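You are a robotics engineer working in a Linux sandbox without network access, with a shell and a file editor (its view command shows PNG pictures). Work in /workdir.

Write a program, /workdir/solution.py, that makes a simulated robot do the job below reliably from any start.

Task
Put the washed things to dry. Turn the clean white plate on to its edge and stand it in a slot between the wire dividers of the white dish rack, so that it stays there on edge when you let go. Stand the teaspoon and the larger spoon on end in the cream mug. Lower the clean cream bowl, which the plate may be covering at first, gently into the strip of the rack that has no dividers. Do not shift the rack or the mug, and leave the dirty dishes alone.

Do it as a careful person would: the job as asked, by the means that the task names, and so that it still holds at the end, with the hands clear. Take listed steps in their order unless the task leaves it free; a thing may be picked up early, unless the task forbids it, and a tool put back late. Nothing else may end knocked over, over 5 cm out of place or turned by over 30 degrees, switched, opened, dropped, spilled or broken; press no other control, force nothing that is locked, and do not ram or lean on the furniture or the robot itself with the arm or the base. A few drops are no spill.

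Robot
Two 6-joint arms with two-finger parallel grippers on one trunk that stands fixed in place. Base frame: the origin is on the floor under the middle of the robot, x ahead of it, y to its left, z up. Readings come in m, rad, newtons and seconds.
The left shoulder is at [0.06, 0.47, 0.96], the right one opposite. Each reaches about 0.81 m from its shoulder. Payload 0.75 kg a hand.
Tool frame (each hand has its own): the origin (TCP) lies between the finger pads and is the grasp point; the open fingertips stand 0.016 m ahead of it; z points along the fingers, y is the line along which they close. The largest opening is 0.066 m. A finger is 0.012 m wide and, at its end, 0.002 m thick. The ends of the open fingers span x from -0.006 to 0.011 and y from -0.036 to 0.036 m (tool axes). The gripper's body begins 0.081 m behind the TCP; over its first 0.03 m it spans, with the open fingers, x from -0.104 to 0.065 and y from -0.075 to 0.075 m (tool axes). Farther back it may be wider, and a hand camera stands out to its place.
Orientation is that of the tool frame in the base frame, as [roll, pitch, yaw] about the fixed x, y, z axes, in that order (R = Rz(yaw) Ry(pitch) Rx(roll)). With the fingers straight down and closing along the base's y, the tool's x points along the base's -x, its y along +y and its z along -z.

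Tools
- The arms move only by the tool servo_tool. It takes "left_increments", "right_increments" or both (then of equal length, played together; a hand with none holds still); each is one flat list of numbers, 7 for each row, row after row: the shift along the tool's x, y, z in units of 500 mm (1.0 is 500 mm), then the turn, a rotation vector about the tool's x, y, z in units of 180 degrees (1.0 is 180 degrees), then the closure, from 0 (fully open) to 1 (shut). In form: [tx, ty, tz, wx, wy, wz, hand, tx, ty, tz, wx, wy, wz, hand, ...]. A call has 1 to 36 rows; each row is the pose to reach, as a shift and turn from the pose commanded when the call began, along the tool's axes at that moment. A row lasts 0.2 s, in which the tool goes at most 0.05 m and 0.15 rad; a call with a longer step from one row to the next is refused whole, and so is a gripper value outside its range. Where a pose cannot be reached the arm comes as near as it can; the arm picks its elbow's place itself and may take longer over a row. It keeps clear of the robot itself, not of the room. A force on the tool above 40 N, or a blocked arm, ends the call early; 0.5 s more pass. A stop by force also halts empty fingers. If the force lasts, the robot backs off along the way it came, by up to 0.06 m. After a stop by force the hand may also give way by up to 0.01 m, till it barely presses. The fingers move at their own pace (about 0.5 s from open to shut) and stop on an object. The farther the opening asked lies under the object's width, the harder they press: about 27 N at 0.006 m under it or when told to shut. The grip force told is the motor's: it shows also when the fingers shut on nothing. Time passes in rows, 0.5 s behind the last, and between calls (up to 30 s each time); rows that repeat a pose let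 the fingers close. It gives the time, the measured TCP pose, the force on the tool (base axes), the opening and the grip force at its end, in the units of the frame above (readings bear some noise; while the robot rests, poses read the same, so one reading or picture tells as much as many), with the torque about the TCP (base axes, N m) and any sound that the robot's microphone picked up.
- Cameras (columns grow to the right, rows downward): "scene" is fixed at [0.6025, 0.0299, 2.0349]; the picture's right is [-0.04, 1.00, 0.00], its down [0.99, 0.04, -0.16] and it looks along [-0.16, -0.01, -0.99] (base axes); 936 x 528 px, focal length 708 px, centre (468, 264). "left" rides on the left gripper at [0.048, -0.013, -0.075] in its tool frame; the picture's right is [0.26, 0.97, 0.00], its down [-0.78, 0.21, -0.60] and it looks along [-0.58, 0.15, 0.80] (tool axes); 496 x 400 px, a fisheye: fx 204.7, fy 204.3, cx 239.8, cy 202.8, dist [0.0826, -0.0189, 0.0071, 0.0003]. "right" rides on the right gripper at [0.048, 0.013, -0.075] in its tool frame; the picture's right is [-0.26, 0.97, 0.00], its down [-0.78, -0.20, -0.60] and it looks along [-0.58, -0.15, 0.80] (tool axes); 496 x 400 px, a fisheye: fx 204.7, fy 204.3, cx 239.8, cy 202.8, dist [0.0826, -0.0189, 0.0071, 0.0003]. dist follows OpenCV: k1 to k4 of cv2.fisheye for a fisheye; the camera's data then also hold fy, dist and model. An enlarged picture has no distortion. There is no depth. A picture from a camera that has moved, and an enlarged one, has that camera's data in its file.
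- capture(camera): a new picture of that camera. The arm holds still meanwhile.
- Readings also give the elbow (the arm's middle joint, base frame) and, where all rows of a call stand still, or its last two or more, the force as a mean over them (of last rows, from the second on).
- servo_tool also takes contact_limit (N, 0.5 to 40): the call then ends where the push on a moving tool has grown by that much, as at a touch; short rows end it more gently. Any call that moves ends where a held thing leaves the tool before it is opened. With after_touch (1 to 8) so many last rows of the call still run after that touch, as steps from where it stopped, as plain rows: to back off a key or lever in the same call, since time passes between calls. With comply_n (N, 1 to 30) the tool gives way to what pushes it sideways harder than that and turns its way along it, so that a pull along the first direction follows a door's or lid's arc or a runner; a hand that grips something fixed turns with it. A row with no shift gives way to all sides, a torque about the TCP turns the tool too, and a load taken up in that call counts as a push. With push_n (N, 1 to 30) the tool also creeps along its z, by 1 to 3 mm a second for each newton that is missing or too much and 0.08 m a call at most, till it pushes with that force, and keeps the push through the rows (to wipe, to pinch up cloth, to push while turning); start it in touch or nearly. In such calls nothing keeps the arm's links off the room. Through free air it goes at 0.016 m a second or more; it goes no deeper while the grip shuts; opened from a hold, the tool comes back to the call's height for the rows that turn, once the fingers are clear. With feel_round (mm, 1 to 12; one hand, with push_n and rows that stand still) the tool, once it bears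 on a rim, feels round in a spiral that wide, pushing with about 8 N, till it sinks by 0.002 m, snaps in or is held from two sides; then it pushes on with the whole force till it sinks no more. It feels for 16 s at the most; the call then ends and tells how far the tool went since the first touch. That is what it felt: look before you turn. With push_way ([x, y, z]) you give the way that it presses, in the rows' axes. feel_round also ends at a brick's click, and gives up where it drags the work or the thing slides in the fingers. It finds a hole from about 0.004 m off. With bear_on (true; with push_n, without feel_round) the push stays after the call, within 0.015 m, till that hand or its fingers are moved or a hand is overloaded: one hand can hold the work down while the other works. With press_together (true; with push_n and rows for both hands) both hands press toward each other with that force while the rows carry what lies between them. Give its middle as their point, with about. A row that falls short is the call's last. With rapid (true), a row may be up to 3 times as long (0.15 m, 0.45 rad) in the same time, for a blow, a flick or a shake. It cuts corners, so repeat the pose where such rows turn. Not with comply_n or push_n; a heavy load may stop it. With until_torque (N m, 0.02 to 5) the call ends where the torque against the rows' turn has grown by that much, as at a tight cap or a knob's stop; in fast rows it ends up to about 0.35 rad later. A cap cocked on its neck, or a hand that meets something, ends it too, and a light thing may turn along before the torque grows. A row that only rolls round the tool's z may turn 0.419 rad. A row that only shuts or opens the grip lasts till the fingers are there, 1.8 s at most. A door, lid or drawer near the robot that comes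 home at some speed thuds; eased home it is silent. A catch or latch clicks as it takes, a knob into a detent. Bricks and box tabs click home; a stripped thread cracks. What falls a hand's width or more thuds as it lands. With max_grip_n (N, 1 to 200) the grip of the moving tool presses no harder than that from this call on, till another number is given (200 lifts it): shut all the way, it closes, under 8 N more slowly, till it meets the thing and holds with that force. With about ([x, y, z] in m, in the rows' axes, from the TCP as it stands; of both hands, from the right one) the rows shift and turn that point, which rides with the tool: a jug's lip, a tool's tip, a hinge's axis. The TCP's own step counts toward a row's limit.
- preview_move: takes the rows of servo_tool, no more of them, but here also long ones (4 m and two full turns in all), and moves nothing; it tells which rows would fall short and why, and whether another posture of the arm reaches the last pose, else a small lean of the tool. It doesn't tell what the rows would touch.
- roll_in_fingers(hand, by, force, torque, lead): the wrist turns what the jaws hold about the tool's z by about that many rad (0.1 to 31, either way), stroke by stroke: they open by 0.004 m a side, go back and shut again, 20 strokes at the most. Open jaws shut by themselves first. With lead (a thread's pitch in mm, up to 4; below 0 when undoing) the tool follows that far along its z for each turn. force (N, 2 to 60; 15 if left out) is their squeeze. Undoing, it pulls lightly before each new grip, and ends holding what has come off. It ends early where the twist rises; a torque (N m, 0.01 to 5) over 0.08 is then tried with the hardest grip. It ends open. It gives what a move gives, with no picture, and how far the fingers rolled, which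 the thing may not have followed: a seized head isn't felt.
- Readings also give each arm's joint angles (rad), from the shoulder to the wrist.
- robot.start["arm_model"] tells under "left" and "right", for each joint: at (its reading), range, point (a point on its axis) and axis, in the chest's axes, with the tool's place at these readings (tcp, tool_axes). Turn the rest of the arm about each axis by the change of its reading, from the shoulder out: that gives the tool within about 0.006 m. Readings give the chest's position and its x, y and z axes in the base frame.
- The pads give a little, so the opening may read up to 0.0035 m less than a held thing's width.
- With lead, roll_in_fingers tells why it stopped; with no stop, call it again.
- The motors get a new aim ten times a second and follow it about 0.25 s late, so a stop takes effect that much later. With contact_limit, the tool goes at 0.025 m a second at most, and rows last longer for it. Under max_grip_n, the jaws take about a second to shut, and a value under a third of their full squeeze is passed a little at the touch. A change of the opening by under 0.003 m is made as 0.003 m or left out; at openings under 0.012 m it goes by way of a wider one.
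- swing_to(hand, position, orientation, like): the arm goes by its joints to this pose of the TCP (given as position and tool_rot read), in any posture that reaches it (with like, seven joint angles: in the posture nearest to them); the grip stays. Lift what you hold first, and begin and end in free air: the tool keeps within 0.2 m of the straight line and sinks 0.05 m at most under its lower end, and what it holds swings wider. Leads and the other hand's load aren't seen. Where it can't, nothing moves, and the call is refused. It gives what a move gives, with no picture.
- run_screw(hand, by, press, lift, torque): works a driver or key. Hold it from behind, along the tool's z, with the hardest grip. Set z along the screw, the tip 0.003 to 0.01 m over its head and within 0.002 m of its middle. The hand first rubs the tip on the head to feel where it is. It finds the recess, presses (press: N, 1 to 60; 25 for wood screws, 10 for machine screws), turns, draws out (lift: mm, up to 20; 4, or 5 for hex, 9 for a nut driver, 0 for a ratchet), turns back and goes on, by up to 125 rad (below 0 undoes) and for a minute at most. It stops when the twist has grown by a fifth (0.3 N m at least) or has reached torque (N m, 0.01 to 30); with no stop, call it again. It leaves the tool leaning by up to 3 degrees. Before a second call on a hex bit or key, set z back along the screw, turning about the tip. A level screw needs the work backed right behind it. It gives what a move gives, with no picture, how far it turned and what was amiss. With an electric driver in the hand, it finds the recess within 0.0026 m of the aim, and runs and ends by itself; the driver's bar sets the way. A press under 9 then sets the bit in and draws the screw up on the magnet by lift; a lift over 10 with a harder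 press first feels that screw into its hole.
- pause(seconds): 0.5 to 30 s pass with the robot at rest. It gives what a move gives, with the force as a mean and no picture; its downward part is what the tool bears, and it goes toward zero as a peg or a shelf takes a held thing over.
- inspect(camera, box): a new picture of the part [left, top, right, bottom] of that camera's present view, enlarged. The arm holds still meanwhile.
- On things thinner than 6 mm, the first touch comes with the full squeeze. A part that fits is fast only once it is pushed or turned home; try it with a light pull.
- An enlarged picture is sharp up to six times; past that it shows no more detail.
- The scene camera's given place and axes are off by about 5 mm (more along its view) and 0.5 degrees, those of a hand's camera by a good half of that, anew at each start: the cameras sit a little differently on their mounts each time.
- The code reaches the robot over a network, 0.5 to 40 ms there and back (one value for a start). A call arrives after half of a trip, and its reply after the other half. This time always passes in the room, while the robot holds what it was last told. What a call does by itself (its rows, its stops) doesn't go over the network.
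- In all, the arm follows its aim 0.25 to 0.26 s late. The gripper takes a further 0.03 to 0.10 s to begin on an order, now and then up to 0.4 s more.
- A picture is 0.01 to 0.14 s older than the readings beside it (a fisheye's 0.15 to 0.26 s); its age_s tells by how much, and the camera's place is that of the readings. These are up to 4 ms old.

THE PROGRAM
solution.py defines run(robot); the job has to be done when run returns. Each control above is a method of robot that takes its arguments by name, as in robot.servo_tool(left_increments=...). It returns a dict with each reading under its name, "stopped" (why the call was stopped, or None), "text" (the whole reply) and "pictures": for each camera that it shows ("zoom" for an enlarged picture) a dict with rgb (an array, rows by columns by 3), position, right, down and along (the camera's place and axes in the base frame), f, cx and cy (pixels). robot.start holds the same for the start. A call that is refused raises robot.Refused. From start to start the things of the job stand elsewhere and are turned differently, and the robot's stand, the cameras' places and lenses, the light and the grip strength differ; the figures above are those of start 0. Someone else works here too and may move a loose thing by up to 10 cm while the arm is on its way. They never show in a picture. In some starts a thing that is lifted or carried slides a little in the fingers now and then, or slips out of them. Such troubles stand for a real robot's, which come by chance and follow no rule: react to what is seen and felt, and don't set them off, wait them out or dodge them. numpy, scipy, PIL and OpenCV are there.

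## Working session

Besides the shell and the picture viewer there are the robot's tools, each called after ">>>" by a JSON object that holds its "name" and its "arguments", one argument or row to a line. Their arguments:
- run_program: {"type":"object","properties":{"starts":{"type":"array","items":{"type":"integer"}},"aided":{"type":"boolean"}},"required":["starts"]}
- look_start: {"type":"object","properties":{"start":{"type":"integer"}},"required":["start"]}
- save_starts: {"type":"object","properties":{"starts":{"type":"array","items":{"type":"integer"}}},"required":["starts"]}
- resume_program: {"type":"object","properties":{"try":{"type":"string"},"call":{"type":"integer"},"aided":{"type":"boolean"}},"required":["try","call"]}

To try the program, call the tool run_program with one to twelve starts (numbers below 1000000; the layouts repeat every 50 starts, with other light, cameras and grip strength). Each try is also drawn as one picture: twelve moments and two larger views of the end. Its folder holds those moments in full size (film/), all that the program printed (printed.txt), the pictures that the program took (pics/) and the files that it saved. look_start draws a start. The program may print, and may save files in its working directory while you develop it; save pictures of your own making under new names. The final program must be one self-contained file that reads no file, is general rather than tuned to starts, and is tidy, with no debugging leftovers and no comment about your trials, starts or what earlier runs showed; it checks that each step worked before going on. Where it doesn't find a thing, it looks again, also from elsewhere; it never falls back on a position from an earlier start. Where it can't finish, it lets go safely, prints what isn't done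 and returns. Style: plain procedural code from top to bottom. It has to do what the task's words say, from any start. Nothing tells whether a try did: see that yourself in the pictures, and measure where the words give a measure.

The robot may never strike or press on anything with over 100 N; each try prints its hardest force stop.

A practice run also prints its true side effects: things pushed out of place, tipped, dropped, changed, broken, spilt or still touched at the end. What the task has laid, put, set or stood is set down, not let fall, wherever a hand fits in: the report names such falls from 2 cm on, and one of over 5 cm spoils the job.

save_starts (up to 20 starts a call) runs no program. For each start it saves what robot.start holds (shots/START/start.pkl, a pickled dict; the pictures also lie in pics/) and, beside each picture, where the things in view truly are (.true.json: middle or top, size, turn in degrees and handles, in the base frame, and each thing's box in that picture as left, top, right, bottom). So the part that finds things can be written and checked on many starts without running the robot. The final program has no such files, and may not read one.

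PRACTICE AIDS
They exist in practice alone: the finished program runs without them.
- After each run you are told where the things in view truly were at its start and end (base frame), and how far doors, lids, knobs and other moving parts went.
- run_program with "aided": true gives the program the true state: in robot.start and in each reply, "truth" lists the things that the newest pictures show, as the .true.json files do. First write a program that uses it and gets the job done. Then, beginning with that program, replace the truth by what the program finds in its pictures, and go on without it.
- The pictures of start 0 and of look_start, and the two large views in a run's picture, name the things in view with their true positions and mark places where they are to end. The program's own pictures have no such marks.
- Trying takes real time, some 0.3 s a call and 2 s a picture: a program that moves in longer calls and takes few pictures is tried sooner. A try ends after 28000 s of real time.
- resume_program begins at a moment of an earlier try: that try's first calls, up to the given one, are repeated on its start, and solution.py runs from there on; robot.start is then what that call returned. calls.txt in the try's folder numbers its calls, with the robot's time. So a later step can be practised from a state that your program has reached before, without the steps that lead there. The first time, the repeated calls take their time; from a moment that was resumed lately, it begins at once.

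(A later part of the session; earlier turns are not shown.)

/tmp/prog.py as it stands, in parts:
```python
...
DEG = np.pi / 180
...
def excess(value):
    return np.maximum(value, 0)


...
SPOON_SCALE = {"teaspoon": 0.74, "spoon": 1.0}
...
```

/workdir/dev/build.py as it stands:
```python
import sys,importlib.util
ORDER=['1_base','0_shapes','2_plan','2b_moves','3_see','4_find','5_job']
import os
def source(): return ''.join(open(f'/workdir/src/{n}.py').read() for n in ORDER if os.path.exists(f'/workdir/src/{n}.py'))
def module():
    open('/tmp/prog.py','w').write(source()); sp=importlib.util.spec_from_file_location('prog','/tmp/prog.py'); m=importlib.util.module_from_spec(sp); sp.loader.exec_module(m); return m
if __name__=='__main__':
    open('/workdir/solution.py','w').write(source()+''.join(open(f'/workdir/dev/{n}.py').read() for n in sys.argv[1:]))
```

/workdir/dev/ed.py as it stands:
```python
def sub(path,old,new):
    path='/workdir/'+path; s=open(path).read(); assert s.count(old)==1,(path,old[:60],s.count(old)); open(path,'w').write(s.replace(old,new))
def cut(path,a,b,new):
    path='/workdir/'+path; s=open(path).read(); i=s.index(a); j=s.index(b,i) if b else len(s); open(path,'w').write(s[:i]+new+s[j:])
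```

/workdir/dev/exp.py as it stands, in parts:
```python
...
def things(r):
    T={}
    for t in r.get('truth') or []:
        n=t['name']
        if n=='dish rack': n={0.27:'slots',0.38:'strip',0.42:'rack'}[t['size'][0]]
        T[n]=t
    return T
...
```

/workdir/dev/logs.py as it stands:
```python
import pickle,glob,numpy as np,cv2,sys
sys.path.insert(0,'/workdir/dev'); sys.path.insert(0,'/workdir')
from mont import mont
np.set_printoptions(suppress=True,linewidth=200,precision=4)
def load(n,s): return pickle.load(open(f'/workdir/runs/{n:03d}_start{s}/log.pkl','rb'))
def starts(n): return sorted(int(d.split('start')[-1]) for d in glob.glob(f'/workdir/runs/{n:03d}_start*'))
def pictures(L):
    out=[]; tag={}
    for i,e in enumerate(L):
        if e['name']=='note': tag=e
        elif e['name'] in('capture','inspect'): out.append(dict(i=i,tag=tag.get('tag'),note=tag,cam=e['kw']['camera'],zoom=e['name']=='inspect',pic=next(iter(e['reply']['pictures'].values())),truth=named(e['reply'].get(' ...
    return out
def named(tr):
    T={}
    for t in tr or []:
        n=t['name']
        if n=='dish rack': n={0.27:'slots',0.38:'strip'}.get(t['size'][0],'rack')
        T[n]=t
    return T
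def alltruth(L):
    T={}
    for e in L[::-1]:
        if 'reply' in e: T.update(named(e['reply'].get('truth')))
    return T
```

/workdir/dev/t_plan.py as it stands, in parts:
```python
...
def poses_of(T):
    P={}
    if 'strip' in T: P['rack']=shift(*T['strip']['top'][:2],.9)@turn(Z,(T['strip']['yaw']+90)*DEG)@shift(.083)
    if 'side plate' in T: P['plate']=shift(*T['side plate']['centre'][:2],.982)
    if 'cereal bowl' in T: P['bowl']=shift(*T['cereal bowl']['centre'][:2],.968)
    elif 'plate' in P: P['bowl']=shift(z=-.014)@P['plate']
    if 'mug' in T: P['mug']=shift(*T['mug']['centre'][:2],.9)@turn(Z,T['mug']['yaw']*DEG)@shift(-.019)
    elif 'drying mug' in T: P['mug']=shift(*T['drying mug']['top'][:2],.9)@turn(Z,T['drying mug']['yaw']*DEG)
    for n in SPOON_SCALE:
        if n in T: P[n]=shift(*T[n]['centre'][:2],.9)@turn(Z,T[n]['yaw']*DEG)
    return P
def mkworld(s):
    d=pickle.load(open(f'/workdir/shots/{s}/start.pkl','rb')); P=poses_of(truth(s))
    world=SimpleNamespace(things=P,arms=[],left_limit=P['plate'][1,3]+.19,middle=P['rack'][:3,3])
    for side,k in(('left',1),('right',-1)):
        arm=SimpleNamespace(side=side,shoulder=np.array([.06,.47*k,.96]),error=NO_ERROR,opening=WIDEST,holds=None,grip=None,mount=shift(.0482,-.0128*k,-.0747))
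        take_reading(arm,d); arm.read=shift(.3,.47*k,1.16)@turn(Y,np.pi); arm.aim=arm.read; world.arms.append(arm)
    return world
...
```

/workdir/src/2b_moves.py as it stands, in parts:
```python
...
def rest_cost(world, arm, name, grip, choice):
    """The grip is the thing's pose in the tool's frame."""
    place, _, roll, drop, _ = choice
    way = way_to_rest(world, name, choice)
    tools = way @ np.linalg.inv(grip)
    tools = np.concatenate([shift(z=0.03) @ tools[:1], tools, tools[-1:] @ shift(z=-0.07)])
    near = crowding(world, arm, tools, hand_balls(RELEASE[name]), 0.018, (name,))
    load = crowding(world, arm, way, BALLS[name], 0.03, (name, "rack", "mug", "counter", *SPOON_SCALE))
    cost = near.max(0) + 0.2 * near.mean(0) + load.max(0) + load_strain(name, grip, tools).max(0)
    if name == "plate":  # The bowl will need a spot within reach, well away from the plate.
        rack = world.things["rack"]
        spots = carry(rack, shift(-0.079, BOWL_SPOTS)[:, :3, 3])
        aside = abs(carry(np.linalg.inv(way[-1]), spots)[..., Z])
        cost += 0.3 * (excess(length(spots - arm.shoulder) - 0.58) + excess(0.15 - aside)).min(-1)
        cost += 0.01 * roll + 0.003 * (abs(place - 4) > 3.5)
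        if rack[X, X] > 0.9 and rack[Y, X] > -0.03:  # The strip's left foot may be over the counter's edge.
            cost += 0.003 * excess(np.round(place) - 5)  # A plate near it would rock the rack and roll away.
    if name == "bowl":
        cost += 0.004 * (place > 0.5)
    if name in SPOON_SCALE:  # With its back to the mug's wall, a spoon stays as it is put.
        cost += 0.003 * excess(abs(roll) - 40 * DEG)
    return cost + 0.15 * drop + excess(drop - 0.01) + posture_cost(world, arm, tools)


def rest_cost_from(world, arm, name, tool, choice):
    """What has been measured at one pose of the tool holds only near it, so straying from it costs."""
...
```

View /workdir/runs/045_start187/film.png

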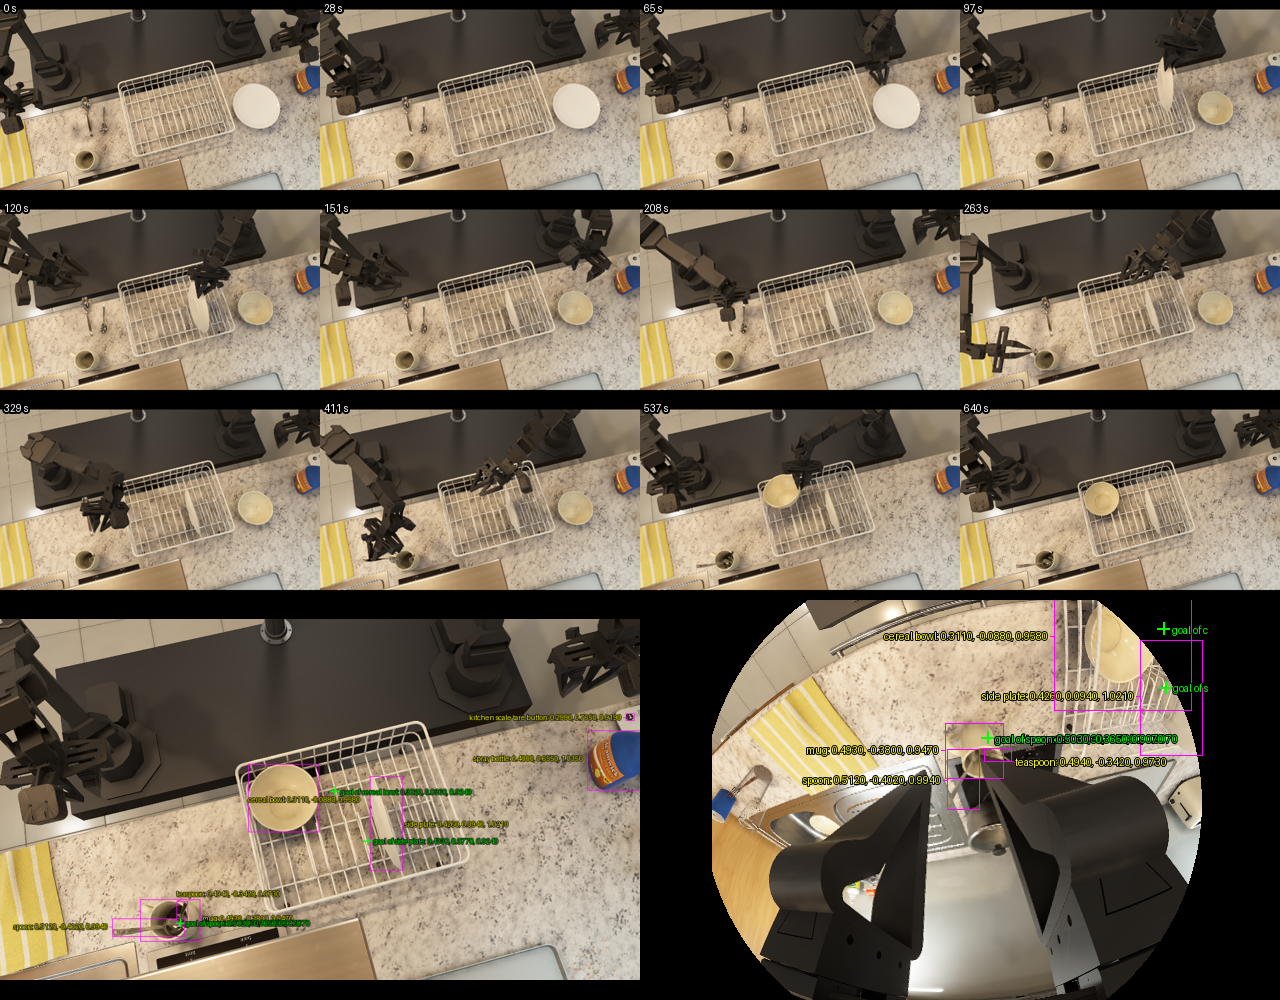

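```bash
cd /workdir; cat > /tmp/q.py <<'E'
import sys; sys.path.insert(0,'/workdir/dev')
import numpy as np, logs
rows=[]
for r in (34,36,38,39,44,45):
  for s in logs.starts(r):
    try: L=logs.load(r,s)
    except Exception: continue
    T={}; before=None; m0=None; mt=None; first=None
    for e in L:
        T.update(logs.named(e.get('reply',{}).get('truth')))
        if first is None and 'mug' in T: first=np.array(T['mug']['centre'])
        if 'held' in e and e['held'][0]=='spoon' and all(k in T for k in('mug','spoon','teaspoon')):
            if T['spoon']['centre'][2]>1.11: before=np.array(T['teaspoon']['centre']); m0=np.array(T['mug']['centre'])
            rel=np.array(T['spoon']['centre'])
    if before is None or T['spoon']['centre'][2]<.96 or T['teaspoon']['centre'][2]<.95: continue
    m=T['mug']; c=np.array(m['centre'])[:2]-.018*np.array([np.cos(np.radians(m['yaw'])),np.sin(np.radians(m['yaw']))])
    f=lambda p:complex(*(np.array(p)[:2]-c))*1000
    rows.append((abs(np.angle(f(rel)/f(before),deg=True)),abs(f(T['spoon']['centre'])),np.linalg.norm(m['centre']-m0)*1000,np.linalg.norm(m0-first)*1000,s))
R=np.array(rows)
for lo,hi in((0,45),(45,85),(85,181)):
    A=R[(R[:,0]>=lo)&(R[:,0]<hi)]; print(lo,hi,len(A),'centre>=32:',(A[:,1]>=32).sum(),'mug moved by large spoon',np.sort(A[:,2])[-5:].round())
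print('mug moved before',[(int(s),round(v)) for v,s in R[:,3:] if v>2])
E
python3 /tmp/q.py
```

```text
0 45 15 centre>=32: 0 mug moved by large spoon [0. 0. 0. 0. 1.]
45 85 24 centre>=32: 0 mug moved by large spoon [0. 1. 1. 1. 1.]
85 181 21 centre>=32: 8 mug moved by large spoon [1. 1. 1. 2. 4.]
mug moved before [(134, 11), (95, 4)]
```

```bash
cd /workdir; cat > /tmp/e6.py <<'E'
import sys; sys.path.insert(0,'/workdir/dev')
from ed import *
sub('src/2b_moves.py','''    place, _, roll, drop, _ = choice
    way = way_to_rest''','''    place, spin, roll, drop, _ = choice
    way = way_to_rest''')
sub('src/2b_moves.py','''        cost += 0.003 * excess(abs(roll) - 40 * DEG)
''','''        cost += 0.003 * excess(abs(roll) - 40 * DEG)
        for other in set(SPOON_SCALE) & set(world.placed):  # It goes down best beside the other, not across it.
            handle = -world.things[other][:3, X]
            cost += 0.0015 * excess(0.4 - np.cos(spin - np.arctan2(handle[Y], handle[X])))
''')
sub('dev/t_plan.py','things=P,arms=[],','things=P,arms=[],placed=[],')
E
python3 /tmp/e6.py; python3 dev/build.py diag; awk 'length>120' src/*.py
cat > dev/res.py <<'E'
"""res.py runs: one line a start, from the truth in the log"""
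import sys; sys.path.insert(0,'/workdir/dev')
from logs import *
for r in map(int,sys.argv[1:]):
  for s in starts(r):
    L=load(r,s); T={}; F={}
    for e in L:
        N=named(e.get('reply',{}).get('truth')); T.update(N)
        for k,v in N.items(): F.setdefault(k,v)
    st=T['strip']; yaw=np.radians(st['yaw']+90); R=np.array([[np.cos(yaw),np.sin(yaw)],[-np.sin(yaw),np.cos(yaw)]]); c=np.array(st['top'][:2])+.083*R[0]
    f=lambda n:'%d,%d z%d t%d'%(*(R@(T[n]['centre'][:2]-c)*1e3),T[n]['centre'][2]*1e3-900,T[n].get('tilt',0))
    m=T['mug']; mc=np.array(m['centre'])[:2]-.018*np.array([np.cos(np.radians(m['yaw'])),np.sin(np.radians(m['yaw']))])
    g=lambda n:'r%d z%d'%(np.linalg.norm(T[n]['centre'][:2]-mc)*1e3,T[n]['centre'][2]*1e3-900)
    d=lambda n,k:np.linalg.norm(np.array(T[n][k])-F[n][k])*1e3
    tr=[l[9:].replace('the ','').strip() for l in open('/workdir/runs/%03d_start%d/out.txt'%(r,s)) if l.startswith('Trouble')]
    print(s,'pl',f('side plate'),'| bo',f('cereal bowl'),'| tea',g('teaspoon'),'sp',g('spoon'),'| rack %d mug %d'%(d('strip','top'),d('mug','centre')),'|',' ; '.join('SLIP' if 'left tool' in t else t[:38] for t in tr))
E
python3 dev/res.py 45
```

```text
137 pl 34,59 z120 t81 | bo -76,-124 z58 t0 | tea r27 z74 sp r29 z85 | rack 0 mug 4 | 
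140 pl 51,57 z120 t81 | bo -74,-123 z58 t0 | tea r25 z73 sp r34 z91 | rack 1 mug 0 | 
141 pl 48,56 z120 t81 | bo -76,-126 z58 t0 | tea r22 z72 sp r27 z83 | rack 1 mug 0 | 
154 pl 54,58 z120 t81 | bo -75,-121 z58 t0 | tea r26 z74 sp r26 z83 | rack 5 mug 1 | bowl has been moved
168 pl 25,151 z114 t84 | bo -78,-58 z56 t5 | tea r16 z67 sp r27 z83 | rack 5 mug 0 | 
173 pl 46,56 z120 t81 | bo -76,-124 z58 t0 | tea r18 z69 sp r20 z87 | rack 1 mug 0 | SLIP
187 pl 41,55 z120 t81 | bo -76,-124 z58 t0 | tea r25 z73 sp r37 z94 | rack 0 mug 0 | 
190 pl 54,56 z120 t81 | bo -76,-121 z58 t0 | tea r23 z72 sp r26 z83 | rack 0 mug 0 | 
192 pl 44,57 z120 t81 | bo -75,-126 z58 t0 | tea r23 z72 sp r27 z83 | rack 0 mug 0 | bowl has been moved ; bowl is not where it was
194 pl 53,57 z120 t81 | bo -76,-126 z58 t0 | tea r19 z70 sp r27 z83 | rack 0 mug 0 | 
```

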